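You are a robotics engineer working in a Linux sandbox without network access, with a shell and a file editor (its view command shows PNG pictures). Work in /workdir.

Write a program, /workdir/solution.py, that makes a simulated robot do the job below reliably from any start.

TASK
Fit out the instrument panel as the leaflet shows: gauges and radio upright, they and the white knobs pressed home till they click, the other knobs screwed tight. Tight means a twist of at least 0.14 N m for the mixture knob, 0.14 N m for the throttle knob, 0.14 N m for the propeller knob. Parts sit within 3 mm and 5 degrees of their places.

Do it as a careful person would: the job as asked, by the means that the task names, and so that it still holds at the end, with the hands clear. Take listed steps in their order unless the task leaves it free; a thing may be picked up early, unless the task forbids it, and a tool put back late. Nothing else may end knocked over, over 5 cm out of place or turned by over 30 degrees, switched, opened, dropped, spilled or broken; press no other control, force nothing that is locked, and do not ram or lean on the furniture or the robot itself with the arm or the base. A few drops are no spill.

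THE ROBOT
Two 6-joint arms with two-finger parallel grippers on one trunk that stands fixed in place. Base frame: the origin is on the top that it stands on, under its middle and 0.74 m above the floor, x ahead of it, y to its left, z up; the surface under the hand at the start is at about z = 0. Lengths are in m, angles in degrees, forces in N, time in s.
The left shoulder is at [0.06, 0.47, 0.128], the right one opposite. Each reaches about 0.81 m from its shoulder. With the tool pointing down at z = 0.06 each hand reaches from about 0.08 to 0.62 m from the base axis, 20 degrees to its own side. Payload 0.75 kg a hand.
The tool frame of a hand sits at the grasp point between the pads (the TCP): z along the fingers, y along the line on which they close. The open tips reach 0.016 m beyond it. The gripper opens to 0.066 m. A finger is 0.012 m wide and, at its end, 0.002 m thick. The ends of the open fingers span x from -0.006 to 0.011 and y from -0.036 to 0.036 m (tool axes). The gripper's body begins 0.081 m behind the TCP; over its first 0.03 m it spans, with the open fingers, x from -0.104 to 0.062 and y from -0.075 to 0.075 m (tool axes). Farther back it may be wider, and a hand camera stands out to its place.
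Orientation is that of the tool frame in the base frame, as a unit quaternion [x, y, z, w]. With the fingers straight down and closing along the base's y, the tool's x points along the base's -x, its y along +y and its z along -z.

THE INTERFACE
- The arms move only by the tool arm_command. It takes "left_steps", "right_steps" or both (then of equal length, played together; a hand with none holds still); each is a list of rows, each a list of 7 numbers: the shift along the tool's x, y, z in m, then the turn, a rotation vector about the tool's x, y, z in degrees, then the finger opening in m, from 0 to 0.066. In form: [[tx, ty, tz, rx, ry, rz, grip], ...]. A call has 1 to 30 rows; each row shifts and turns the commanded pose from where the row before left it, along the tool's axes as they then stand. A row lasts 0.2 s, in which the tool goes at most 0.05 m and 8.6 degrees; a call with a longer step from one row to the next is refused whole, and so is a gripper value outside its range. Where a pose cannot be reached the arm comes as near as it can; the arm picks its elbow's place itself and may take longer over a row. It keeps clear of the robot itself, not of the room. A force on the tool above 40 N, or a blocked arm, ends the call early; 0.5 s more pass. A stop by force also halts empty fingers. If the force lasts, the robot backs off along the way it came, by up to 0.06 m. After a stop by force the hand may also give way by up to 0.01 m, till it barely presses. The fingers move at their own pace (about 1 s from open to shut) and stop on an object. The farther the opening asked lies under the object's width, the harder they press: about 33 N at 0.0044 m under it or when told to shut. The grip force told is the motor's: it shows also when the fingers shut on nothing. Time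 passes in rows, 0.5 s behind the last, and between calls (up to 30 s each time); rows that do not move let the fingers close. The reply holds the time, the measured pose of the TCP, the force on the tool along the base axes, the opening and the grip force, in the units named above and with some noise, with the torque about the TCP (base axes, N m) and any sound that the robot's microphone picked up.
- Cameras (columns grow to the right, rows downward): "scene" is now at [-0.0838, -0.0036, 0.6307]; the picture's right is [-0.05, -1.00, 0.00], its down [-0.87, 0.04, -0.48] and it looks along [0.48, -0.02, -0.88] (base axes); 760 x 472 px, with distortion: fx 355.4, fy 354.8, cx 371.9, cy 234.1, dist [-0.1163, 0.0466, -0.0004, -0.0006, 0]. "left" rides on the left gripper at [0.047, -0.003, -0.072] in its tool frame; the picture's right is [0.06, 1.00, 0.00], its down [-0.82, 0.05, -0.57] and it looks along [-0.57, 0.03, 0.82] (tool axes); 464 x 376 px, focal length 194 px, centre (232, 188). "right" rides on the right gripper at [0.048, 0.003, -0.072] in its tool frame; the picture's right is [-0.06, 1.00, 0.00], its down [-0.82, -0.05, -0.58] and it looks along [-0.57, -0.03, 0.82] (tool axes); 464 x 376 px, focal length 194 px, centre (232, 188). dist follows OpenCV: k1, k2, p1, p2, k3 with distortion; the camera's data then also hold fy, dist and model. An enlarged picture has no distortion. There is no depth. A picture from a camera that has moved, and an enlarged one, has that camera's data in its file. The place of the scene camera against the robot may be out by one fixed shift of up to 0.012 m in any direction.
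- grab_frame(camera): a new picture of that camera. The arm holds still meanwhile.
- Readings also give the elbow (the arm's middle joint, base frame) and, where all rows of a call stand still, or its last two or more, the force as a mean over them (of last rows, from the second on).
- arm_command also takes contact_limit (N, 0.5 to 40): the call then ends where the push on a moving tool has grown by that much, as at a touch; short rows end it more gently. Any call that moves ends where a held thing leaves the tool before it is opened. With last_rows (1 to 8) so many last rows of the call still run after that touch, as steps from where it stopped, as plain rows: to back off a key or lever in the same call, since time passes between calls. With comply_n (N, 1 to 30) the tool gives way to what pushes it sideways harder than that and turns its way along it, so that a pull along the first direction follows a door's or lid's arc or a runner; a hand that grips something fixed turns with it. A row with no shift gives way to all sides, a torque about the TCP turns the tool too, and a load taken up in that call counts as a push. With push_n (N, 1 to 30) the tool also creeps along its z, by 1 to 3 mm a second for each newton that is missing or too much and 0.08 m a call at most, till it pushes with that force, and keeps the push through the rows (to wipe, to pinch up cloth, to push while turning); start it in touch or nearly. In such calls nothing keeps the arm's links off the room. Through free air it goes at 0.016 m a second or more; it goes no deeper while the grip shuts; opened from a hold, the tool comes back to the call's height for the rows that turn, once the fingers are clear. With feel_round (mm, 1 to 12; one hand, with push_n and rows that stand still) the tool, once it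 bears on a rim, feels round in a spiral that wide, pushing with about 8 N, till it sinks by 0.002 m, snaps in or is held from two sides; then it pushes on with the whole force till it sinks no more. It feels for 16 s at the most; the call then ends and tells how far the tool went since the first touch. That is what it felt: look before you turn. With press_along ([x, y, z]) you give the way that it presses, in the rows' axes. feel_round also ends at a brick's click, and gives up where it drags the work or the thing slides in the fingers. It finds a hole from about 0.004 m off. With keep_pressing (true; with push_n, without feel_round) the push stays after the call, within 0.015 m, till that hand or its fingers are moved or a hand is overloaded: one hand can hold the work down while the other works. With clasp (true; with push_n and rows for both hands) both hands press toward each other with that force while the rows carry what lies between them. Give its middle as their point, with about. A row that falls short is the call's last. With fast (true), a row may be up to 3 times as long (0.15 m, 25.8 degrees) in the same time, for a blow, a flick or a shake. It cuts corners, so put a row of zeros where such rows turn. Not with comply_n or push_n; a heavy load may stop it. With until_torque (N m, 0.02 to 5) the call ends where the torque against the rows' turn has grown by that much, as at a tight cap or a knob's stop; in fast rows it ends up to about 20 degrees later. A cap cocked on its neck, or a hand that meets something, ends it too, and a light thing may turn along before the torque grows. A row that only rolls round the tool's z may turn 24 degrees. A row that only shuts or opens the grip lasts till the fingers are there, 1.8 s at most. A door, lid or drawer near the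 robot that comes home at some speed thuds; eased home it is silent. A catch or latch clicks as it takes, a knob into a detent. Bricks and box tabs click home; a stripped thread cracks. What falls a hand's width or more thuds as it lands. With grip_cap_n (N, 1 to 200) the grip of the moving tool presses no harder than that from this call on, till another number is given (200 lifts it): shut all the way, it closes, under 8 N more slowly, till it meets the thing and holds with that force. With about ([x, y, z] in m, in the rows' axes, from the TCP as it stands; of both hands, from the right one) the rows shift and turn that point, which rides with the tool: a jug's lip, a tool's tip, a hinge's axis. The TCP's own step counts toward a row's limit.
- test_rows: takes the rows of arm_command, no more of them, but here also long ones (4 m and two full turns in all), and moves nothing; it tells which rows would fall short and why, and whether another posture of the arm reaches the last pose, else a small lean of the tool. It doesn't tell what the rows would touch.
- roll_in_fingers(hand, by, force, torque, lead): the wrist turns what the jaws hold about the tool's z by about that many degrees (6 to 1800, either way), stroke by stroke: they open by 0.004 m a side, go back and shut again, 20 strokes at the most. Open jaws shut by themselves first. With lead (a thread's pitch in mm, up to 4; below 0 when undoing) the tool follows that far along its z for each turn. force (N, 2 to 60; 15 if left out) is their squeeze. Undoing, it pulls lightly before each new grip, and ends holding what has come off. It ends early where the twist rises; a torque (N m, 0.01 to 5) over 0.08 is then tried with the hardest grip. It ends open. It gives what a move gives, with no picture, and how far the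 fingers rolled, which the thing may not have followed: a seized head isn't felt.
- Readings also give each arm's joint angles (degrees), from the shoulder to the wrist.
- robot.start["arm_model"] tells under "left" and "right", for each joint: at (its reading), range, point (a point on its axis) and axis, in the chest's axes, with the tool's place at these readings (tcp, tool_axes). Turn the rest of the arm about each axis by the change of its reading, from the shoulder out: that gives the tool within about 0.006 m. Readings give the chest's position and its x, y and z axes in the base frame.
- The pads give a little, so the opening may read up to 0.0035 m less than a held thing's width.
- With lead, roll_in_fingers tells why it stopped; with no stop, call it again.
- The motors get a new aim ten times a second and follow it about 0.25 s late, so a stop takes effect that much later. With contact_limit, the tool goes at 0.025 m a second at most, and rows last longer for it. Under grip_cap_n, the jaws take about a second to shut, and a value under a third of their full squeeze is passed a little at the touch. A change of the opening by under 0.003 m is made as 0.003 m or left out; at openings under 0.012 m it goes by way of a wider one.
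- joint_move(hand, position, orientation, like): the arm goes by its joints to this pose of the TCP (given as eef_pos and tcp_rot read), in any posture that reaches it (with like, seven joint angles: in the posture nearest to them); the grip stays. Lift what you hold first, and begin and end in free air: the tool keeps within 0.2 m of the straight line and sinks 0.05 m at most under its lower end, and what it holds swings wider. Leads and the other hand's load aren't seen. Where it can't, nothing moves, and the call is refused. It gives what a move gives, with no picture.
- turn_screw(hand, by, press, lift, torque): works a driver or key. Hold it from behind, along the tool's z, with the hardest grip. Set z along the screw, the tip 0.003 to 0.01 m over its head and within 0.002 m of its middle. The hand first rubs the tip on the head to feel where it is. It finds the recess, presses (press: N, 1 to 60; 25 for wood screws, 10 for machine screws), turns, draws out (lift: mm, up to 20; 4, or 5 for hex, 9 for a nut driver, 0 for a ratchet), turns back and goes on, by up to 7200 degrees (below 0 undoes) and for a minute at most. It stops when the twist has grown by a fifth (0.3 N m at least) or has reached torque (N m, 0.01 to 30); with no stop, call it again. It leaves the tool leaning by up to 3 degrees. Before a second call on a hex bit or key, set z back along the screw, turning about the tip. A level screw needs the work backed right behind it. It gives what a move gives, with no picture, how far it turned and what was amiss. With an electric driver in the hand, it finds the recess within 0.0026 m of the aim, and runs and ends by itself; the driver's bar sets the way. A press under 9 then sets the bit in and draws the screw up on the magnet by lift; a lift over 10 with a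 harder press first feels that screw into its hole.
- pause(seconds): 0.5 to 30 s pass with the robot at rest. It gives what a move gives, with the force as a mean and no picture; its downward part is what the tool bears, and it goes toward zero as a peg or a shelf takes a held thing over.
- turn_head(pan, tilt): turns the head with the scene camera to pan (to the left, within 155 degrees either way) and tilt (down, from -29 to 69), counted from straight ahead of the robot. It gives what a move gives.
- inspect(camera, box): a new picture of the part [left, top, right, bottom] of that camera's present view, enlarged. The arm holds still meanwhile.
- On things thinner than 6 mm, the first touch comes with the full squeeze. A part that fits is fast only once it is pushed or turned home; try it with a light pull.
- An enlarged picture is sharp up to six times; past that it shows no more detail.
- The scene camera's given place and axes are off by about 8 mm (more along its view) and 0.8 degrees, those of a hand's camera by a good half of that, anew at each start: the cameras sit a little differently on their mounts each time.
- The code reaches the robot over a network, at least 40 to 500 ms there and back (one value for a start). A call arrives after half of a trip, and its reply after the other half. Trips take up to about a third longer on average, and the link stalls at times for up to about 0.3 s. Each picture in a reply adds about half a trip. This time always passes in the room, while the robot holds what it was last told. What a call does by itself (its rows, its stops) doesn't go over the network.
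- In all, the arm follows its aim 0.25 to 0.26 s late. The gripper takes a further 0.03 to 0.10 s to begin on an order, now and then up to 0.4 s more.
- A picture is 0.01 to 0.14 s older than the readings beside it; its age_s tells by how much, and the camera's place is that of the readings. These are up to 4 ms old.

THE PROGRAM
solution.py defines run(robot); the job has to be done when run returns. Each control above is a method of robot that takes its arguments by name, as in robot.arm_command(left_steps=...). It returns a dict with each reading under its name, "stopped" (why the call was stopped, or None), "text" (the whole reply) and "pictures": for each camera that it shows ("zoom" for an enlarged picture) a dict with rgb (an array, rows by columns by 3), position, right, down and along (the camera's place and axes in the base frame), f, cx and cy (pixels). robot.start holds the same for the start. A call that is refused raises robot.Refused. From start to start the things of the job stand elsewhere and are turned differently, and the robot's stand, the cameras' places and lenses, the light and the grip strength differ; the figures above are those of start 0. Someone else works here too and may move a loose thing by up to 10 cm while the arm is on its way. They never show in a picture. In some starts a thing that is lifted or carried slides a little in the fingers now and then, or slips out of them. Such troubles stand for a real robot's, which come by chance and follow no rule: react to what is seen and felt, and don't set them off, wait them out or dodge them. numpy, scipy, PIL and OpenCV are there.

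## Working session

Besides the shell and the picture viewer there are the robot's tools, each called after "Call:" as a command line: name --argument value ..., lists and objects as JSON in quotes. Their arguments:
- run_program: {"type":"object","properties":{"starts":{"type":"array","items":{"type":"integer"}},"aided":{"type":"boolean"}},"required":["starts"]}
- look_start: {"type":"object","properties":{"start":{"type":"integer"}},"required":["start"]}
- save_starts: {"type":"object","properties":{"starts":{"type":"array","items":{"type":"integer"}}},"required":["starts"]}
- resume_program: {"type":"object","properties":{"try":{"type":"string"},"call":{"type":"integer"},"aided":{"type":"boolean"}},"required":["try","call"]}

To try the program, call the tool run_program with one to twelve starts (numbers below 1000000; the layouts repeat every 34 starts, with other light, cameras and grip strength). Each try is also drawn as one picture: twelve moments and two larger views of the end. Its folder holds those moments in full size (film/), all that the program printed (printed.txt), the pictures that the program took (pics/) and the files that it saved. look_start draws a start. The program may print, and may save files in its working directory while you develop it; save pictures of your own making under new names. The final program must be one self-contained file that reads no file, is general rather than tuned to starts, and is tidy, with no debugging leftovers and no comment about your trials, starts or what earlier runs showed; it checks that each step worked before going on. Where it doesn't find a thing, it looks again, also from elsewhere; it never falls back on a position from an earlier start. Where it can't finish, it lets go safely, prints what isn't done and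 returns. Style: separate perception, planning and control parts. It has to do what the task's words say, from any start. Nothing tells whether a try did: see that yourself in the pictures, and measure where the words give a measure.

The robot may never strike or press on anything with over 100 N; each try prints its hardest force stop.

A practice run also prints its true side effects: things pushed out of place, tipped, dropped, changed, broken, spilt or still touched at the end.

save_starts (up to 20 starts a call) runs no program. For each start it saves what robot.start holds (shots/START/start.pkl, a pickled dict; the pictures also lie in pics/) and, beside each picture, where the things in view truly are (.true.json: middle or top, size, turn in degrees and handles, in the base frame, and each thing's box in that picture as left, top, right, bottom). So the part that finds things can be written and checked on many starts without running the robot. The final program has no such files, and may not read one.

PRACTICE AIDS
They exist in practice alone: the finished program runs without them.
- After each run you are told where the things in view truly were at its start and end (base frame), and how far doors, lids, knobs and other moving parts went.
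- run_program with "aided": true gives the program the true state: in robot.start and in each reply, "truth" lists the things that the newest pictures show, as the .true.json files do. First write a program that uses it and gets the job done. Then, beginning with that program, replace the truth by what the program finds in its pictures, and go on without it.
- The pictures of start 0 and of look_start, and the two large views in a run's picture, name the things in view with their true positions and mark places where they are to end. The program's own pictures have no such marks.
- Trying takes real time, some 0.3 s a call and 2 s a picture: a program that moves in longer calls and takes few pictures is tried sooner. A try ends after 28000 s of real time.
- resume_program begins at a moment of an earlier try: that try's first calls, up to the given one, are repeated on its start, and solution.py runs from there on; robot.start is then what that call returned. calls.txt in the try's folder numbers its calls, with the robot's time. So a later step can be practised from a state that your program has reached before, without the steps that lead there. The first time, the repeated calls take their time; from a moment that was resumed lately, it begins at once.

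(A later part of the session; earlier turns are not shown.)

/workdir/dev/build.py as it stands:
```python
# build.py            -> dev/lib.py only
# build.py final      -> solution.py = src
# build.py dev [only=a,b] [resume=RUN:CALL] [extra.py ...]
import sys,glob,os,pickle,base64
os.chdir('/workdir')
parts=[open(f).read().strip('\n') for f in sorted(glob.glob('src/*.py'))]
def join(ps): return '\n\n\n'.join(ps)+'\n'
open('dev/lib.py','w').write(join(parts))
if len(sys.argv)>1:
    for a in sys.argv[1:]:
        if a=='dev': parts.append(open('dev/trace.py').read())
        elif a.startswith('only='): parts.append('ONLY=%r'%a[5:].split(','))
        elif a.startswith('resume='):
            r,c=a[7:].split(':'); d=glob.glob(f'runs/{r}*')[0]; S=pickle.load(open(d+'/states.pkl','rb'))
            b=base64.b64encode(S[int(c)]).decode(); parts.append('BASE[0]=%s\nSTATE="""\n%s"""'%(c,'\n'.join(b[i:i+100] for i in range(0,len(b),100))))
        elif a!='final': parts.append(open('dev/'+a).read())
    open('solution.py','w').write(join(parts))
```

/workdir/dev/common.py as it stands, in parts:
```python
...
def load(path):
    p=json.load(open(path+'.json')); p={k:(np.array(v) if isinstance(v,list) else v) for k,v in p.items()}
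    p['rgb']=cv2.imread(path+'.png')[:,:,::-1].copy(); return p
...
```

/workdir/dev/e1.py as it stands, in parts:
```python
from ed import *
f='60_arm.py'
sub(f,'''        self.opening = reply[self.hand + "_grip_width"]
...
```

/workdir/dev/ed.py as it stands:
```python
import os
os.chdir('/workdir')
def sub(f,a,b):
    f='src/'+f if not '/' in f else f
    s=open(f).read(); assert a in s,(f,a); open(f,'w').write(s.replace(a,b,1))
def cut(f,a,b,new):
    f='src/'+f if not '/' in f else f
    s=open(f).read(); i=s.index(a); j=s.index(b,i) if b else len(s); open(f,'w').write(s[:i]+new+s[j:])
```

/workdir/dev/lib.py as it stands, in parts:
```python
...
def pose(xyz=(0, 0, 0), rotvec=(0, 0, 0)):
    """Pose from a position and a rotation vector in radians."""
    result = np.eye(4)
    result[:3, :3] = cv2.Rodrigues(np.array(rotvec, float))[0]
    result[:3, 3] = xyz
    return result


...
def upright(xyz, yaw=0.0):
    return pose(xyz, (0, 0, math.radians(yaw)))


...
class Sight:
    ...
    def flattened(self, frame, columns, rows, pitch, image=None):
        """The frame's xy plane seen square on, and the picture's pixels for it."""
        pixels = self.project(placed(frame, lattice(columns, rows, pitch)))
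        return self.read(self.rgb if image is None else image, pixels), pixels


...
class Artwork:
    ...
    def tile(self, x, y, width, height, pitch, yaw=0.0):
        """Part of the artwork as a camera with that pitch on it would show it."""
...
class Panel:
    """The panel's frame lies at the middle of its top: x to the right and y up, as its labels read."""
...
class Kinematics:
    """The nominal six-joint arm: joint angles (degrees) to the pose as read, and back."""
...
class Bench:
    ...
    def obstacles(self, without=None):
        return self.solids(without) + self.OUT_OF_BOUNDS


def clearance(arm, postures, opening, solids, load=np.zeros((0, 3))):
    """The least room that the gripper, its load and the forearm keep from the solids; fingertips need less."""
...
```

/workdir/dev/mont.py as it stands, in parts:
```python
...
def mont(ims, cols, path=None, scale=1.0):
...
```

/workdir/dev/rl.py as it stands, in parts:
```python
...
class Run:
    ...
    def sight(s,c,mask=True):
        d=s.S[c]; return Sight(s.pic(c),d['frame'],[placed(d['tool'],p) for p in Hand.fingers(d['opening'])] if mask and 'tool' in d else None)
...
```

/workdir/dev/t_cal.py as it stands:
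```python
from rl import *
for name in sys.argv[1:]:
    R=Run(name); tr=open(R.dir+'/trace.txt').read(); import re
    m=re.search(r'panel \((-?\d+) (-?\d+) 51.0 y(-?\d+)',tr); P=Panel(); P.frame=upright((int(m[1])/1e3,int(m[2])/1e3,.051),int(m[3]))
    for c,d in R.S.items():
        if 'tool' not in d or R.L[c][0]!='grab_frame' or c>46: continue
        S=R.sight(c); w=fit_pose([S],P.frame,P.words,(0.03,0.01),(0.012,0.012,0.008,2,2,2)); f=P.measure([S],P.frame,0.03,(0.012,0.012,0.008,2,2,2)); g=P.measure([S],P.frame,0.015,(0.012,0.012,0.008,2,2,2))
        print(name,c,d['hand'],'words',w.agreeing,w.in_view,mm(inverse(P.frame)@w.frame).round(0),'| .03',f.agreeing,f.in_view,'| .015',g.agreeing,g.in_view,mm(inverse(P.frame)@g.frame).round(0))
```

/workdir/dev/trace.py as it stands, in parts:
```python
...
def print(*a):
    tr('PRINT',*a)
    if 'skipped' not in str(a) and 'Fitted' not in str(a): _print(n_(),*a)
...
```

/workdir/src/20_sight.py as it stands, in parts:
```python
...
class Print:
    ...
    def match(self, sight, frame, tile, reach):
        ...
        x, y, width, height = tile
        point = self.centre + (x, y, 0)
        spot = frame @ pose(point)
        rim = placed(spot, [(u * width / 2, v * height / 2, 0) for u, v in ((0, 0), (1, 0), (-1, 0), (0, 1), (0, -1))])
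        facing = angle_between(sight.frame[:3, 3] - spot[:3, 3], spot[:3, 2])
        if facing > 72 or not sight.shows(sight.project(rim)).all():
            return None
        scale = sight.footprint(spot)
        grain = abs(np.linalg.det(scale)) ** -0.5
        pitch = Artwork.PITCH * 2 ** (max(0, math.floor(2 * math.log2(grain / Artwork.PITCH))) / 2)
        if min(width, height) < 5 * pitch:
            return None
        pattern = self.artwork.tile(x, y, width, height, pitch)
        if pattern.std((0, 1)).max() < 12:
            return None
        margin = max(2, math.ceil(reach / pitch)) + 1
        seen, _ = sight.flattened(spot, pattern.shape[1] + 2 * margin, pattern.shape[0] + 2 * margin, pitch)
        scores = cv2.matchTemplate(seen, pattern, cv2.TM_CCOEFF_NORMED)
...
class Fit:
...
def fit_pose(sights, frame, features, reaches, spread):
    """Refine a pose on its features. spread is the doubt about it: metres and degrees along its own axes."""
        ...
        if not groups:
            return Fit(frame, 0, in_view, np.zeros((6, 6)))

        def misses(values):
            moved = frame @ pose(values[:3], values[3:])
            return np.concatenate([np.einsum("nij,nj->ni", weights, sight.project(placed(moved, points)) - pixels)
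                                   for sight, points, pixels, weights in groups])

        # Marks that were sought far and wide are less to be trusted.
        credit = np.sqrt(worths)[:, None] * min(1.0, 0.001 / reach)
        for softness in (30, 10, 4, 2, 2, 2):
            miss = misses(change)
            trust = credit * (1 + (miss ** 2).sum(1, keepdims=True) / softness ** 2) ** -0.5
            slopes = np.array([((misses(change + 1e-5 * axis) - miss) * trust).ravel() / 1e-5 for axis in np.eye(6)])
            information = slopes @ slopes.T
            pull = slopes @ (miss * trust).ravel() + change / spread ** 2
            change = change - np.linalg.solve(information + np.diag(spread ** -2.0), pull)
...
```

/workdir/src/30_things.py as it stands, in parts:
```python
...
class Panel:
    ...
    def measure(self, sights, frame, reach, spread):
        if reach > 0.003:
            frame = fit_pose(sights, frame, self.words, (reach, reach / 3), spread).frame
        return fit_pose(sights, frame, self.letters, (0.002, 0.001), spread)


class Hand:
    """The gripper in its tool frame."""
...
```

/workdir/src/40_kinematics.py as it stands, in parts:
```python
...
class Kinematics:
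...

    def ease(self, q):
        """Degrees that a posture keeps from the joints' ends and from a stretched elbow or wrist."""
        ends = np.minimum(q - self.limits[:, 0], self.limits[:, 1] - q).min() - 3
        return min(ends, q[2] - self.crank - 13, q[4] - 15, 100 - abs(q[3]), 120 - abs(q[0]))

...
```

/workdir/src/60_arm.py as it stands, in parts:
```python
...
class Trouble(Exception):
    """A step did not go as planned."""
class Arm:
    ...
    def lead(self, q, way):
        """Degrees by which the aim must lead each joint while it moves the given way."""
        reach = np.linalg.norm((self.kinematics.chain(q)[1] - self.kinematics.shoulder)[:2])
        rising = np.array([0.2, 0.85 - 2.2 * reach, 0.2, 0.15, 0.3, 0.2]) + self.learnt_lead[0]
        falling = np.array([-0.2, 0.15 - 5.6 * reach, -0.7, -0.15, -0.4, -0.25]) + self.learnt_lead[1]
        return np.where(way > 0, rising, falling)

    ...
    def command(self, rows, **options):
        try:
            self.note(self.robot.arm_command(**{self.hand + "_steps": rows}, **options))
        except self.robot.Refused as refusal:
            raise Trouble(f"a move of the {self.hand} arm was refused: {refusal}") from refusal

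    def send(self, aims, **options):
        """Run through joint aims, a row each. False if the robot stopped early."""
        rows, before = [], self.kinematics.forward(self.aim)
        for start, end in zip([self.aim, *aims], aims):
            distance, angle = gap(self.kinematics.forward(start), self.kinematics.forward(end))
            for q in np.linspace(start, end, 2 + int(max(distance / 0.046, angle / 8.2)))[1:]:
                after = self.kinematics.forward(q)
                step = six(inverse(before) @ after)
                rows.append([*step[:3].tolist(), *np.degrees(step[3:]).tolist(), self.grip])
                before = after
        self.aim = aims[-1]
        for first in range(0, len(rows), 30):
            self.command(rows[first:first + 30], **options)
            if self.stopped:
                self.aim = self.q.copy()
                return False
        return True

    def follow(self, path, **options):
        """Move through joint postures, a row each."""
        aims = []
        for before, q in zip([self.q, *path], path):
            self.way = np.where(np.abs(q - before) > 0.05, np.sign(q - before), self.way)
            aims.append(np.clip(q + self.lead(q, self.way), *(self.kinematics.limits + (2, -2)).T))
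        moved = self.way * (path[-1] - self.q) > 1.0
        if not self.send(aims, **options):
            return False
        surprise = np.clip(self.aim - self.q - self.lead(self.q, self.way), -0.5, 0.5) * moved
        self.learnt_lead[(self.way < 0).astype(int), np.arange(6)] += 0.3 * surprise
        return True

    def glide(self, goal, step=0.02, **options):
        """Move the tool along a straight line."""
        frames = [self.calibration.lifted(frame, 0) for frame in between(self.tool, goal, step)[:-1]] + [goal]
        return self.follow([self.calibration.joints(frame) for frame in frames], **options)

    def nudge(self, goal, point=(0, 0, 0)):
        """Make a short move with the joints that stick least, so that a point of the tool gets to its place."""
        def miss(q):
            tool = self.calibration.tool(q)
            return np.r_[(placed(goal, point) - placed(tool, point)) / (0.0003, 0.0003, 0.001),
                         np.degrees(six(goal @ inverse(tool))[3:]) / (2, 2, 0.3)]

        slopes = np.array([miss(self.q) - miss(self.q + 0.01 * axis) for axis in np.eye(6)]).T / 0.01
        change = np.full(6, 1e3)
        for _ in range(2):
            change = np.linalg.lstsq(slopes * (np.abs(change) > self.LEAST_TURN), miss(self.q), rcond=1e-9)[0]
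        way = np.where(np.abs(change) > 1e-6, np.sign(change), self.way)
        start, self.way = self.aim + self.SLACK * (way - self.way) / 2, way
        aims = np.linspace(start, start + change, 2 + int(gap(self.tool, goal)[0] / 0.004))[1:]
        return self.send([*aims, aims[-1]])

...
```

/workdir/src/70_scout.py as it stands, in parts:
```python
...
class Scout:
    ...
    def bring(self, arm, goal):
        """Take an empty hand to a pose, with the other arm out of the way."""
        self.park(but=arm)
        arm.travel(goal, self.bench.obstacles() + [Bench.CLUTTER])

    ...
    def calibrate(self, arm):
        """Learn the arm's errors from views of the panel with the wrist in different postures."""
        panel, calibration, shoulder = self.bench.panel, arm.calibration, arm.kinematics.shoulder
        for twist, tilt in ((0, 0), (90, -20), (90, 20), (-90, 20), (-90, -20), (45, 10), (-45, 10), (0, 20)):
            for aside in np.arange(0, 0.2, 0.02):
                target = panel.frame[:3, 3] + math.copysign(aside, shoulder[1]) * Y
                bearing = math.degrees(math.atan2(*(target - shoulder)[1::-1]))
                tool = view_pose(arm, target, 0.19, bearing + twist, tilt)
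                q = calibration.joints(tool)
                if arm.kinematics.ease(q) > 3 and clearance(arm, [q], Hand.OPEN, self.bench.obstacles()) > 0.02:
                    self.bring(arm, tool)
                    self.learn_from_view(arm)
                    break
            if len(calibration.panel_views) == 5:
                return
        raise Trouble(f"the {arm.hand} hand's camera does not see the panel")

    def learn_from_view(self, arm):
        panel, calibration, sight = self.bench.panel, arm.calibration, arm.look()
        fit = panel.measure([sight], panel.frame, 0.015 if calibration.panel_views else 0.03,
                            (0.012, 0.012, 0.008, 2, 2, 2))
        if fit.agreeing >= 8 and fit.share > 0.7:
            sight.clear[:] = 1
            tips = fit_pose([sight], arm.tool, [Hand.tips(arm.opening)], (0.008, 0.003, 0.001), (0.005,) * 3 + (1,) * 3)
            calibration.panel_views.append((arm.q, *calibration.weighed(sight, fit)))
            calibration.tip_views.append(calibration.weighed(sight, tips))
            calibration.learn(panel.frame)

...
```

View /workdir/tmp/m.png

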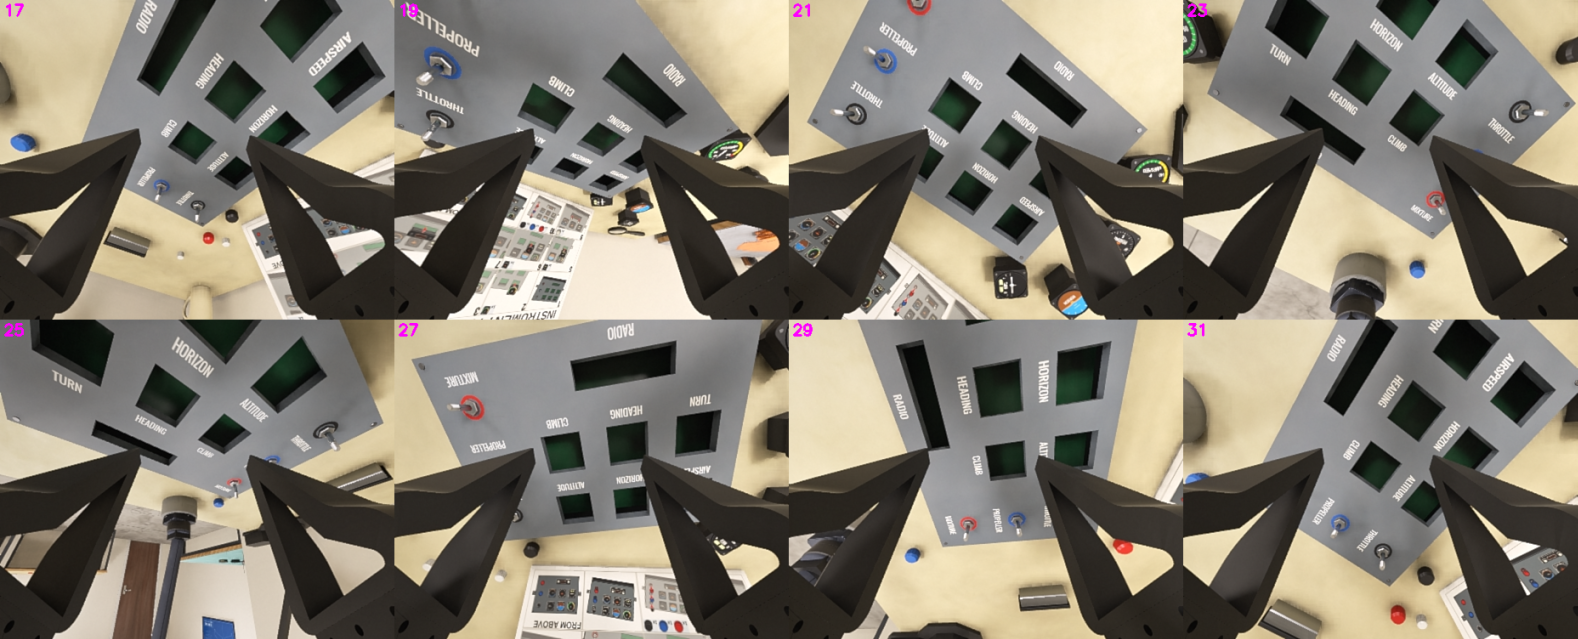

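```bash
cd /workdir/dev; python3 - <<'E'
from ed import *
sub('20_sight.py','''        grain = abs(np.linalg.det(scale)) ** -0.5
''','''        grain = max(abs(np.linalg.det(scale)) ** -0.5, reach / 12)
''')
sub('30_things.py','''            frame = fit_pose(sights, frame, self.words, (reach, reach / 3), spread).frame''','''            frame = fit_pose(sights, frame, self.words, (reach, reach / 2, reach / 3, 0.004), spread).frame''')
E
python3 build.py; python3 t_cal.py 020_start0 020_start1 020_start2 020_start3 | cut -c1-150
cat > t_free.py <<'E'
from rl import *
st=pickle.load(open('/workdir/shots/4/start.pkl','rb')); K={h:Kinematics(st,h) for h in('left','right')}
rows=[]
for d in glob.glob('/workdir/runs/0[12][0-9]_*'):
    if not os.path.exists(d+'/moves.pkl'): continue
    L=pickle.load(open(d+'/log.pkl','rb'))
    for m in pickle.load(open(d+'/moves.pkl','rb')):
        r=L[m['call']][2]; h=m['hand']
        if m['tool'][2,3]>0.105 or not m['ok']:
            rows.append((m['q'][2]-K[h].crank,np.linalg.norm(r[h+'_wrist_force']),m['q'][4],m['ok'],m['tool'][2,3]))
            if not m['ok'] and m['tool'][2,3]>0.105: print(d[-10:],m['call'],m['q'].round(),m['tool'][:3,3])
a=np.array(rows); print('crank',K['left'].crank)
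for lo in range(10,130,10):
    b=a[(a[:,0]>=lo)&(a[:,0]<lo+10)&(a[:,3]>0)]
    if len(b): print(lo,len(b),'F median %.0f max %.0f'%(np.median(b[:,1]),b[:,1].max()))
E
python3 t_free.py
```

```text
020_start0 17 left words 0 8.0 [0. 0. 0. 0. 0. 0.] | .03 0 23.0 | .015 0 23.0 [0. 0. 0. 0. 0. 0.]
020_start0 19 left words 0.0 6.0 [ 2. -6. -2. -0.  0. -0.] | .03 18.0 18.0 | .015 18.0 18.0 [  4. -11.  -2.  -0.  -0.   2.]
020_start0 21 left words 7.0 7.0 [ 1.  0.  2.  0. -0.  1.] | .03 24.0 24.0 | .015 24.0 24.0 [ 1.  0.  2.  0. -0.  1.]
020_start0 23 left words 9.0 9.0 [-0.  0. -0.  0.  0.  0.] | .03 27.0 27.0 | .015 27.0 27.0 [-0.  0. -0.  0.  0.  0.]
020_start0 25 left words 8.0 8.0 [1. 0. 0. 0. 0. 0.] | .03 26.0 26.0 | .015 26.0 26.0 [ 1.  0.  0.  0. -0.  0.]
020_start0 27 left words 5.0 5.0 [ 0. -0.  0. -0. -0.  0.] | .03 17.0 17.0 | .015 17.0 17.0 [ 0. -0.  0.  0.  0.  0.]
020_start0 30 right words 0 6.0 [0. 0. 0. 0. 0. 0.] | .03 0 19.0 | .015 0 19.0 [0. 0. 0. 0. 0. 0.]
020_start0 32 right words 0 9.0 [0. 0. 0. 0. 0. 0.] | .03 0 27.0 | .015 0 27.0 [0. 0. 0. 0. 0. 0.]
020_start0 34 right words 0.0 8.0 [ 1. -1.  0. -0.  0.  0.] | .03 0 24.0 | .015 0 24.0 [0. 0. 0. 0. 0. 0.]
020_start0 36 right words 0.0 7.0 [ 7. -8.  0. -0.  0.  0.] | .03 3.0 20.0 | .015 21.0 21.0 [ 10. -11.   1.  -3.  -3.  -3.]
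020_start0 38 right words 0 7.0 [0. 0. 0. 0. 0. 0.] | .03 1.0 21.0 | .015 1.0 21.0 [ 2. -1. -0. -0. -0. -0.]
020_start0 40 right words 0 6.0 [0. 0. 0. 0. 0. 0.] | .03 0 18.0 | .015 0 18.0 [0. 0. 0. 0. 0. 0.]
020_start0 42 right words 0.0 7.0 [ 5. -2. -1.  0. -0.  0.] | .03 3.0 21.0 | .015 3.0 21.0 [ 7. -9. -3.  0. -1. -2.]
020_start0 44 right words 1.0 7.0 [ 2. -8.  2. -0.  0.  0.] | .03 4.0 20.0 | .015 0 21.0 [0. 0. 0. 0. 0. 0.]
020_start1 17 left words 0 9.0 [0. 0. 0. 0. 0. 0.] | .03 27.0 27.0 | .015 27.0 27.0 [-1. 16. -3.  1.  1. -0.]
020_start1 19 left words 4.0 5.0 [-4.  8. -0.  0.  0. -0.] | .03 14.0 14.0 | .015 14.0 14.0 [-4.  9. -2.  1.  1. -0.]
020_start1 21 left words 5.0 5.0 [ 1. -1.  1. -0.  0.  0.] | .03 15.0 15.0 | .015 15.0 15.0 [ 1. -1.  1. -0.  0.  0.]
020_start1 23 left words 6.0 6.0 [-0. -0. -0.  0. -0.  0.] | .03 18.0 18.0 | .015 18.0 18.0 [-0. -0. -0.  0.  0.  0.]
020_start2 17 left words 0 6.0 [0. 0. 0. 0. 0. 0.] | .03 0 18.0 | .015 0 18.0 [0. 0. 0. 0. 0. 0.]
020_start2 19 left words 0 7.0 [0. 0. 0. 0. 0. 0.] | .03 0 22.0 | .015 0 22.0 [0. 0. 0. 0. 0. 0.]
020_start2 21 left words 0 7.0 [0. 0. 0. 0. 0. 0.] | .03 0 22.0 | .015 0 22.0 [0. 0. 0. 0. 0. 0.]
020_start2 23 left words 0 6.0 [0. 0. 0. 0. 0. 0.] | .03 0 20.0 | .015 0 20.0 [0. 0. 0. 0. 0. 0.]
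020_start2 25 left words 1.0 7.0 [-2.  7. -2.  0. -0. -0.] | .03 21.0 21.0 | .015 21.0 21.0 [-1. 12. -6.  1.  4.  1.]
020_start2 27 left words 0 7.0 [0. 0. 0. 0. 0. 0.] | .03 0 23.0 | .015 0 23.0 [0. 0. 0. 0. 0. 0.]
020_start2 29 left words 0 8.0 [0. 0. 0. 0. 0. 0.] | .03 0 24.0 | .015 0 24.0 [0. 0. 0. 0. 0. 0.]
020_start2 31 left words 0 6.0 [0. 0. 0. 0. 0. 0.] | .03 0 19.0 | .015 0 19.0 [0. 0. 0. 0. 0. 0.]
020_start3 17 left words 0 8.0 [0. 0. 0. 0. 0. 0.] | .03 0 25.0 | .015 0 25.0 [0. 0. 0. 0. 0. 0.]
020_start3 19 left words 0 4.0 [0. 0. 0. 0. 0. 0.] | .03 0 13.0 | .015 0 13.0 [0. 0. 0. 0. 0. 0.]
020_start3 21 left words 0 5.0 [0. 0. 0. 0. 0. 0.] | .03 0 15.0 | .015 0 15.0 [0. 0. 0. 0. 0. 0.]
020_start3 23 left words 0 5.0 [0. 0. 0. 0. 0. 0.] | .03 0 17.0 | .015 0 17.0 [0. 0. 0. 0. 0. 0.]
020_start3 25 left words 1.0 5.0 [-3.  2. -3.  0. -0. -0.] | .03 4.0 20.0 | .015 4.0 20.0 [-7.  5. -2.  1.  1.  1.]
020_start3 27 left words 0 5.0 [0. 0. 0. 0. 0. 0.] | .03 0 15.0 | .015 0 15.0 [0. 0. 0. 0. 0. 0.]
020_start3 29 left words 0 9.0 [0. 0. 0. 0. 0. 0.] | .03 0 28.0 | .015 0 28.0 [0. 0. 0. 0. 0. 0.]
020_start1 24 [ 72.  48.  32. -15. 104. -88.] [ 0.2663 -0.029   0.1472]Traceback (most recent call last):
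  File "/workdir/dev/t_free.py", line 9, in <module>
    if m['tool'][2,3]>0.105 or not m['ok']:
       ~^^^^^^^^
KeyError: 'tool'
```

```bash
cd /workdir/dev; cat > t_x.py <<'E'
from rl import *
R=Run('020_start2'); P=Panel(); P.frame=upright((.276,.154,.051),-90); ims=[]
for c in (17,21,27,29):
    S=R.sight(c); f,_=S.flattened(P.frame,380,300,0.001); f=np.ascontiguousarray(f[...,::-1].astype(np.uint8))
    for n,(x,y,ly,w) in P.PLACES.items():
        cv2.rectangle(f,(int(190+(x-w/2)*1e3),int(150-ly*1e3-7)),(int(190+(x+w/2)*1e3),int(150-ly*1e3+7)),(0,255,0),1)
    ims.append(f)
    out=[]
    for w in P.words:
        x,y,wd,h=w.tiles[0]; r=[]
        for pitch in (0.0007,0.0013,0.0025):
            pat=w.artwork.tile(x,y,wd,h,pitch); m=int(0.03/pitch); seen,_=S.flattened(P.frame@pose(w.centre),pat.shape[1]+2*m,pat.shape[0]+2*m,pitch)
            r.append('%.2f'%cv2.matchTemplate(seen,pat,cv2.TM_CCOEFF_NORMED).max())
        out.append('/'.join(r))
    print(c,out)
mont(ims,4,'/workdir/tmp/m.png',1)
E
python3 t_x.py; sed -i "s/        r=L\[m\['call'\]\]\[2\]; h=m\['hand'\]/        if 'tool' not in m: continue\n        r=L[m['call']][2]; h=m['hand']/" t_free.py; python3 t_free.py
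```

```text
17 ['0.90/0.91/0.66', '0.93/0.89/0.84', '0.88/0.92/0.90', '0.28/0.31/0.36', '0.96/0.89/0.76', '0.88/0.86/0.88', '0.85/0.79/0.67', '0.74/0.86/0.84', '0.75/0.84/0.80', '0.35/0.42/0.45']
21 ['0.85/0.93/0.79', '0.93/0.97/0.85', '0.42/0.47/0.56', '0.30/0.34/0.38', '0.91/0.86/0.82', '0.85/0.90/0.77', '0.89/0.84/0.82', '0.65/0.71/0.87', '0.59/0.70/0.64', '0.10/0.13/0.15']
27 ['0.41/0.49/0.55', '0.67/0.72/0.73', '0.89/0.85/0.81', '0.93/0.87/0.87', '0.94/0.88/0.71', '0.91/0.89/0.83', '0.91/0.90/0.66', '0.20/0.24/0.30', '0.68/0.79/0.72', '0.62/0.79/0.78']
29 ['0.40/0.52/0.62', '0.86/0.80/0.79', '0.38/0.46/0.55', '0.28/0.33/0.38', '0.95/0.93/0.80', '0.91/0.90/0.80', '0.91/0.90/0.73', '0.43/0.50/0.53', '0.76/0.85/0.87', '0.77/0.86/0.81']
020_start1 24 [ 72.  48.  32. -15. 104. -88.] [ 0.2663 -0.029   0.1472]
crank 11.231161022676421
10 10 F median 21 max 34
20 15 F median 25 max 36
30 19 F median 15 max 35
40 7 F median 9 max 19
50 28 F median 13 max 25
60 19 F median 9 max 33
70 30 F median 10 max 37
80 19 F median 10 max 17
90 38 F median 12 max 15
100 4 F median 10 max 11
110 17 F median 10 max 13
120 11 F median 12 max 14
```

View /workdir/tmp/m.png

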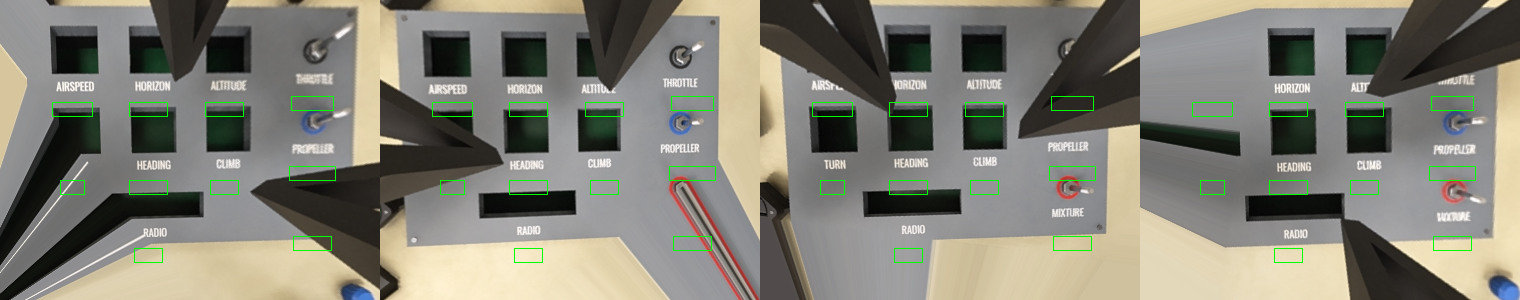

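```bash
cd /workdir/dev; python3 t_rep.py 015 40 42 44 > ../tmp/rep0.txt 2>&1; python3 - <<'E'
from ed import *
sub('20_sight.py','''        grain = max(abs(np.linalg.det(scale)) ** -0.5, reach / 12)
''','''        grain = abs(np.linalg.det(scale)) ** -0.5
''')
sub('30_things.py','(reach, reach / 2, reach / 3, 0.004)','(reach, reach / 3)')
cut('20_sight.py','        # Marks that were sought','            slopes = np.array','''        # Marks that were sought far and wide are taken less exactly.
        exactness = min(1.0, (0.001 / reach) ** 0.5)
        for softness in (30, 10, 4, 2, 2, 2):
            miss = misses(change)
            outlying = 1 + (miss ** 2).sum(1, keepdims=True) * (exactness / softness) ** 2
            trust = exactness * np.sqrt(np.array(worths)[:, None] / outlying)
''')
sub('40_kinematics.py','''        return min(ends, q[2] - self.crank - 13, q[4] - 15''','''        return min(ends, 0.6 * (self.bend(q) - 13), q[4] - 15''')
sub('40_kinematics.py','''    def ease(self''','''    def bend(self, q):
        return q[2] - self.crank

    def ease(self''')
cut('60_arm.py','    def follow(','        surprise =','''    def follow(self, path, retries=3):
        """Move through joint postures, a row each.

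        With the elbow nearly straight, its friction alone can read as a force that stops the arm; it then goes on slower.
        """
        aims = []
        for before, q in zip([self.q, *path], path):
            self.way = np.where(np.abs(q - before) > 0.05, np.sign(q - before), self.way)
            aims.append(np.clip(q + self.lead(q, self.way), *(self.kinematics.limits + (2, -2)).T))
        moved = self.way * (path[-1] - self.q) > 1.0
        if not self.send(aims):
            if not retries or self.kinematics.bend(self.q) > 40:
                return False
            rest = path[np.abs(path - self.q).max(1).argmin():]
            return self.follow([q for a, b in zip([self.q, *rest], rest) for q in ((a + b) / 2, b)], retries - 1)
''')
sub('60_arm.py','def glide(self, goal, step=0.02, **options):','def glide(self, goal, step=0.02):')
sub('60_arm.py','for frame in frames], **options)','for frame in frames])')
sub('60_arm.py','def send(self, aims, **options):','def send(self, aims):')
sub('60_arm.py','self.command(rows[first:first + 30], **options)','self.command(rows[first:first + 30])')
sub('70_scout.py','''                if arm.kinematics.ease(q) > 3 and clearance(arm, [q], Hand.OPEN, self.bench.obstacles()) > 0.02:
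                    self.bring(arm, tool)
                    self.learn_from_view(arm)
''','''                if arm.kinematics.ease(q) > 9 and clearance(arm, [q], Hand.OPEN, self.bench.obstacles()) > 0.02:
                    with contextlib.suppress(Trouble):
                        self.bring(arm, tool)
                        self.learn_from_view(arm)
''')
sub('70_scout.py','''            if len(calibration.panel_views) == 5:
                return
        raise Trouble(f"the {arm.hand} hand's camera does not see the panel")''','''            if len(calibration.panel_views) == 5:
                break
        if len(calibration.panel_views) < 3:
            raise Trouble(f"the {arm.hand} hand's camera does not see the panel")''')
sub('70_scout.py','''0.015 if calibration.panel_views else 0.03,
                            (0.012, 0.012, 0.008, 2, 2, 2))''','''0.02 if calibration.panel_views else 0.036,
                            (0.015, 0.015, 0.008, 3, 3, 3))''')
E
sed -i 's/(0.03,0.01),(0.012,0.012,0.008,2,2,2)/(0.036,0.012),(0.015,0.015,0.008,3,3,3)/; s/P.frame,0.03,(0.012,0.012,0.008,2,2,2)/P.frame,0.036,(0.015,0.015,0.008,3,3,3)/;s/P.frame,0.015,(0.012,0.012,0.008,2,2,2)/P.frame,0.02,(0.015,0.015,0.008,3,3,3)/' t_cal.py
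python3 build.py; python3 t_cal.py 020_start0 020_start1 020_start2 020_start3 | cut -c5-150; cat t_rep.py
```

```text
start0 17 left words 4.0 4.0 [  5. -18.  -0.  -1.  -1.   2.] | .03 16.0 16.0 | .015 16.0 16.0 [  5. -17.  -0.  -1.  -1.   2.]
start0 19 left words 6.0 6.0 [  4. -11.  -2.  -0.  -0.   2.] | .03 18.0 18.0 | .015 18.0 18.0 [  4. -11.  -2.  -0.  -0.   2.]
start0 21 left words 7.0 7.0 [ 1.  0.  2.  0. -0.  1.] | .03 24.0 24.0 | .015 24.0 24.0 [ 1.  0.  2.  0. -0.  1.]
start0 23 left words 9.0 9.0 [-0.  0. -0.  0.  0.  0.] | .03 27.0 27.0 | .015 27.0 27.0 [-0.  0. -0.  0.  0.  0.]
start0 25 left words 8.0 8.0 [ 1.  0.  0.  0. -0.  0.] | .03 26.0 26.0 | .015 26.0 26.0 [ 1.  0.  0.  0. -0.  0.]
start0 27 left words 5.0 5.0 [ 0. -0.  0. -0. -0.  0.] | .03 17.0 17.0 | .015 17.0 17.0 [ 0. -0.  0.  0.  0.  0.]
start0 30 right words 5.0 5.0 [ 10. -16.  -1.  -2.  -2.  -5.] | .03 17.0 17.0 | .015 17.0 17.0 [ 10. -16.  -1.  -2.  -2.  -5.]
start0 32 right words 6.0 6.0 [ 14. -21.   5.  -3.  -3.  -4.] | .03 20.0 22.0 | .015 20.0 22.0 [ 14. -21.   5.  -3.  -3.  -4.]
start0 34 right words 6.0 7.0 [ 21. -15.  -2.  -1.  -1.  -5.] | .03 21.0 24.0 | .015 21.0 24.0 [ 21. -15.  -2.  -1.  -1.  -5.]
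start0 36 right words 7.0 7.0 [ 10. -11.   1.  -3.  -3.  -3.] | .03 21.0 21.0 | .015 21.0 21.0 [ 10. -11.   1.  -3.  -3.  -3.]
start0 38 right words 8.0 8.0 [16. -5.  1. -1. -1. -5.] | .03 22.0 22.0 | .015 22.0 22.0 [16. -5.  1. -1. -1. -5.]
start0 40 right words 6.0 6.0 [ 14. -18.   0.  -1.  -2.  -5.] | .03 18.0 18.0 | .015 18.0 18.0 [ 14. -18.   1.  -1.  -2.  -5.]
start0 42 right words 7.0 7.0 [ 10. -12.   2.  -2.  -3.  -4.] | .03 21.0 21.0 | .015 21.0 21.0 [ 10. -12.   1.  -2.  -3.  -4.]
start0 44 right words 6.0 6.0 [ 10. -13.   2.  -1.  -3.  -4.] | .03 19.0 19.0 | .015 19.0 19.0 [ 10. -13.   2.  -1.  -3.  -4.]
start1 17 left words 9.0 9.0 [-1. 16. -3.  1.  1. -0.] | .03 27.0 27.0 | .015 27.0 27.0 [-1. 16. -3.  1.  1. -0.]
start1 19 left words 4.0 4.0 [-4.  9. -2.  1.  1. -0.] | .03 14.0 14.0 | .015 14.0 14.0 [-4.  9. -2.  1.  1. -0.]
start1 21 left words 5.0 5.0 [ 1. -1.  1. -0.  0.  0.] | .03 15.0 15.0 | .015 15.0 15.0 [ 1. -1.  1. -0.  0.  0.]
start1 23 left words 6.0 6.0 [-0. -0. -0.  0.  0.  0.] | .03 18.0 18.0 | .015 18.0 18.0 [-0. -0. -0.  0.  0.  0.]
start2 17 left words 7.0 7.0 [ 6. 23. -1.  2.  1.  1.] | .03 23.0 23.0 | .015 0 18.0 [0. 0. 0. 0. 0. 0.]
start2 19 left words 7.0 7.0 [ 7. 28.  7.  4. -0.  1.] | .03 21.0 21.0 | .015 0 22.0 [0. 0. 0. 0. 0. 0.]
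start2 21 left words 7.0 7.0 [-3. 22. -8.  2.  3.  1.] | .03 22.0 22.0 | .015 22.0 22.0 [-3. 22. -8.  2.  3.  1.]
start2 23 left words 7.0 7.0 [ 7. 20.  3.  3.  0.  1.] | .03 21.0 21.0 | .015 21.0 21.0 [ 7. 20.  3.  3.  1.  1.]
start2 25 left words 7.0 7.0 [-1. 12. -6.  1.  3.  1.] | .03 21.0 21.0 | .015 21.0 21.0 [-1. 12. -6.  1.  4.  1.]
start2 27 left words 8.0 8.0 [ 2. 25. -3.  3.  2.  1.] | .03 23.0 24.0 | .015 0 23.0 [0. 0. 0. 0. 0. 0.]
start2 29 left words 6.0 7.0 [ 6. 21. -0.  2.  1.  1.] | .03 19.0 21.0 | .015 19.0 21.0 [ 6. 21.  0.  3.  1.  1.]
start2 31 left words 8.0 8.0 [ 5. 23. -2.  3.  2.  1.] | .03 25.0 25.0 | .015 0 19.0 [0. 0. 0. 0. 0. 0.]
start3 17 left words 8.0 8.0 [-18.  21.  -3.  -1.   0.   4.] | .03 25.0 25.0 | .015 25.0 25.0 [-18.  21.  -3.  -1.   0.   4.]
start3 19 left words 4.0 4.0 [-27.  22.  -0.  -0.  -0.   4.] | .03 16.0 16.0 | .015 0 13.0 [0. 0. 0. 0. 0. 0.]
start3 21 left words 5.0 5.0 [-24.  17.  -7.  -1.   1.   4.] | .03 16.0 16.0 | .015 0 15.0 [0. 0. 0. 0. 0. 0.]
start3 23 left words 5.0 5.0 [-19.  17.  -3.  -1.  -1.   4.] | .03 17.0 17.0 | .015 17.0 17.0 [-19.  17.  -3.  -1.  -1.   4.]
start3 25 left words 6.0 6.0 [-15.  11.  -2.  -1.   1.   4.] | .03 20.0 20.0 | .015 20.0 20.0 [-15.  11.  -2.  -1.   1.   4.]
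start3 27 left words 4.0 5.0 [-23.  22.  -4.  -0.   0.   4.] | .03 14.0 15.0 | .015 14.0 15.0 [-23.  22.  -5.  -0.   1.   4.]
start3 29 left words 6.0 6.0 [-17.  20.  -3.  -0.   0.   4.] | .03 20.0 21.0 | .015 20.0 21.0 [-18.  20.  -3.  -0.   0.   4.]
from ov import *
K={p.name:p for p in kit()}; rng=np.random.default_rng(0)
def rep(R,c,n=6,amp=.0025,rot=2):
    S=R.sight(c); name,f0,f1=R.S[c]['fits'][-1]; p=K[name]
    f=p.measure([S],f0,.005,p.loose_doubt); out=[]
    for k in range(n):
        d=rng.normal(size=6); g=p.measure([S],f.frame@pose(unit(d[:3])*amp,unit(d[3:])*np.radians(rot)*(1,1,len(p.SPINS)==1)),.005,p.loose_doubt)
        out.append((gap(g.frame,f.frame)[0]*1000,angle_between(g.frame[:3,2],f.frame[:3,2])))
    h=inverse(R.S[c]['tool'])@f.frame
    print(c,name[:6],f'{f.agreeing:.1f}/{f.in_view:.1f}',(f.frame[:3,3]*1000).round(1),'lean %.1f yaw %.1f'%(lean_of(f.frame),yaw_of(f.frame)),'tool',(h[:3,3]*1000).round(1),'worst',np.max(out,0).round(1),'med',np.median(out,0).round(1))
if __name__=='__main__':
    import lib; lib.EXPO=float(os.environ.get("EXPO",1))
    R=Run(sys.argv[1])
    for c in map(int,sys.argv[2:]): rep(R,c)
```

```bash
cd /workdir/dev; python3 - <<'E'
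from ed import *
sub('70_scout.py','0.02 if calibration.panel_views else 0.036','0.03 if calibration.panel_views else 0.05')
E
python3 build.py dev; (python3 t_rep.py 017 3 5 10 12 14 16 23 37 65 73 77 84 98 110 198 212 337 > ../tmp/a0.txt &  python3 t_rep.py 018 35 72 102 > ../tmp/a1.txt; python3 t_find.py 2 >> ../tmp/a1.txt; wait); cat ../tmp/a0.txt ../tmp/a1.txt
```

```text
3 radio 15.4/20.0 [ 213.9 -354.5   17.8] lean 79.9 yaw 84.0 tool [28.8 40.6 64.2] worst [0. 0.] med [0. 0.]
5 radio 10.5/15.7 [ 214.2 -354.7   18. ] lean 80.0 yaw 83.8 tool [ 7.7 40.2 33.5] worst [0. 0.] med [0. 0.]
10 radio 5.0/9.2 [ 212.8 -354.5   18.1] lean 80.0 yaw 84.6 tool [-3.2 40.2 17.4] worst [0.6 1.3] med [0.  0.2]
12 radio 6.5/8.7 [ 215.9 -355.2   76.6] lean 81.0 yaw 83.8 tool [-3.2 40.2 17.8] worst [0.1 0.4] med [0.1 0.3]
14 radio 6.8/8.7 [ 212.8 -355.    84.6] lean 0.8 yaw -0.6 tool [-3.  40.1 17.7] worst [0.2 0.4] med [0.1 0.1]
16 radio 8.0/8.7 [ 213.8 -355.5   42.5] lean 0.6 yaw 0.3 tool [-3.1 40.1 17.8] worst [1.8 1.8] med [0.  0.1]
23 radio 16.8/16.8 [ 212.5 -355.3   35.6] lean 0.3 yaw 0.1 tool [15.3  0.3 68.6] worst [0.  0.1] med [0. 0.]
37 radio 15.6/16.0 [215.2  85.1 108. ] lean 0.2 yaw -89.8 tool [ 2.1  0.  10.7] worst [0. 0.] med [0. 0.]
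65 volume 10.6/12.0 [ 399.  -174.6   14.9] lean 0.1 yaw 90.0 tool [19.5 -1.4 62.3] worst [0.4 0.9] med [0.2 0.5]
73 volume 8.8/8.9 [ 400.7 -174.8   14.8] lean 0.3 yaw 90.0 tool [-3.3 -0.   8.7] worst [0.4 0.8] med [0.2 0.6]
77 volume 8.6/8.8 [213.3 126.1 104.2] lean 0.1 yaw 60.5 tool [-3.2 -0.1  8.5] worst [0.4 0.7] med [0.2 0.6]
84 volume 8.5/8.9 [213.2 126.7  90.1] lean 0.3 yaw 60.1 tool [-3.1 -0.1  8.4] worst [0.6 0.7] med [0.2 0.5]
98 volume 6.2/9.3 [216.3 125.6  82.6] lean 0.7 yaw 60.4 tool [-2.  -2.5  8.4] worst [5.6 3.7] med [2.8 1.6]
110 volume 10.6/12.0 [213.2 125.5  78. ] lean 0.4 yaw 60.4 tool [15.4 -5.6 64.8] worst [0.8 0.7] med [0.5 0.3]
198 mixtur 9.4/9.7 [ 454.8 -102.8   19.4] lean 0.1 yaw 0.0 tool [-1.2 -0.   1.7] worst [0.5 0.9] med [0.1 0.5]
212 mixtur 9.3/9.8 [227.4 -76.9  99.6] lean 0.5 yaw -94.2 tool [0.2 0.1 2.3] worst [0.4 0.7] med [0.2 0.4]
337 thrott 9.2/9.6 [ 483.5 -155.1   19.7] lean 0.1 yaw 29.9 tool [ 0.1 -0.   2.7] worst [0.2 1. ] med [0.1 0.5]
35 volume 6.1/9.2 [213.  128.9  78.7] lean 1.2 yaw 61.0 tool [-3.2  2.6  8.8] worst [5.7 2.2] med [1.4 1.6]
72 volume 8.0/8.1 [214.7 125.9  77.8] lean 1.6 yaw -59.3 tool [5.6 0.1 6.5] worst [0.4 1.8] med [0.2 1.5]
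102 tuning 7.7/8.9 [214.7  44.5  76.3] lean 0.8 yaw -59.5 tool [-0.  -0.1  6.5] worst [1.4 1.7] med [1.2 1.3]
2 leaflet 0.77 [536. 208.   0.   0.   0.  -8.] [0.64, 0.184, 0.133] -8.0
   airspeed gauge airspeed gauge [-13.  -1.  -0.] 0 0 4.2
   horizon gauge horizon gauge [-14.  -0.  -0.] 0 0 5.6
   altitude gauge altitude gauge [-15.   1.  -0.] 0 0 4.2
   turn gauge turn gauge [-13.   0.   0.] 1 0 4.0
   heading gauge heading gauge [-13.  -1.  -0.] 1 0 3.9
   climb gauge climb gauge [-14.  -2.  -0.] 1 0 3.8
   radio radio module [-12.   7.   1.] 0 81 6.1
   volume knob radio knob [-14.   6.   0.] -39 0 0.2
   tuning knob radio knob [-14.  12.   0.] -161 0 0.2
   mixture knob mixture knob [-14.   6.   0.] -7 0 0.1
   propeller knob propeller knob [-13.   3.   0.] -4 0 0.2
   throttle knob throttle knob [-15.   6.  -0.] 106 0 0.2
```

```bash
cd /workdir/dev; python3 ov.py 017 96 98 180; cp ../tmp/m.png ../tmp/m1.png; python3 ov.py 018 35 72 102; python3 -c "
import cv2,numpy as np
a=cv2.imread('/workdir/tmp/m1.png');b=cv2.imread('/workdir/tmp/m.png');cv2.imwrite('/workdir/tmp/m.png',cv2.resize(np.vstack([a,b]),None,fx=.8,fy=.8,interpolation=cv2.INTER_AREA))"
```

```text
(no output)
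```

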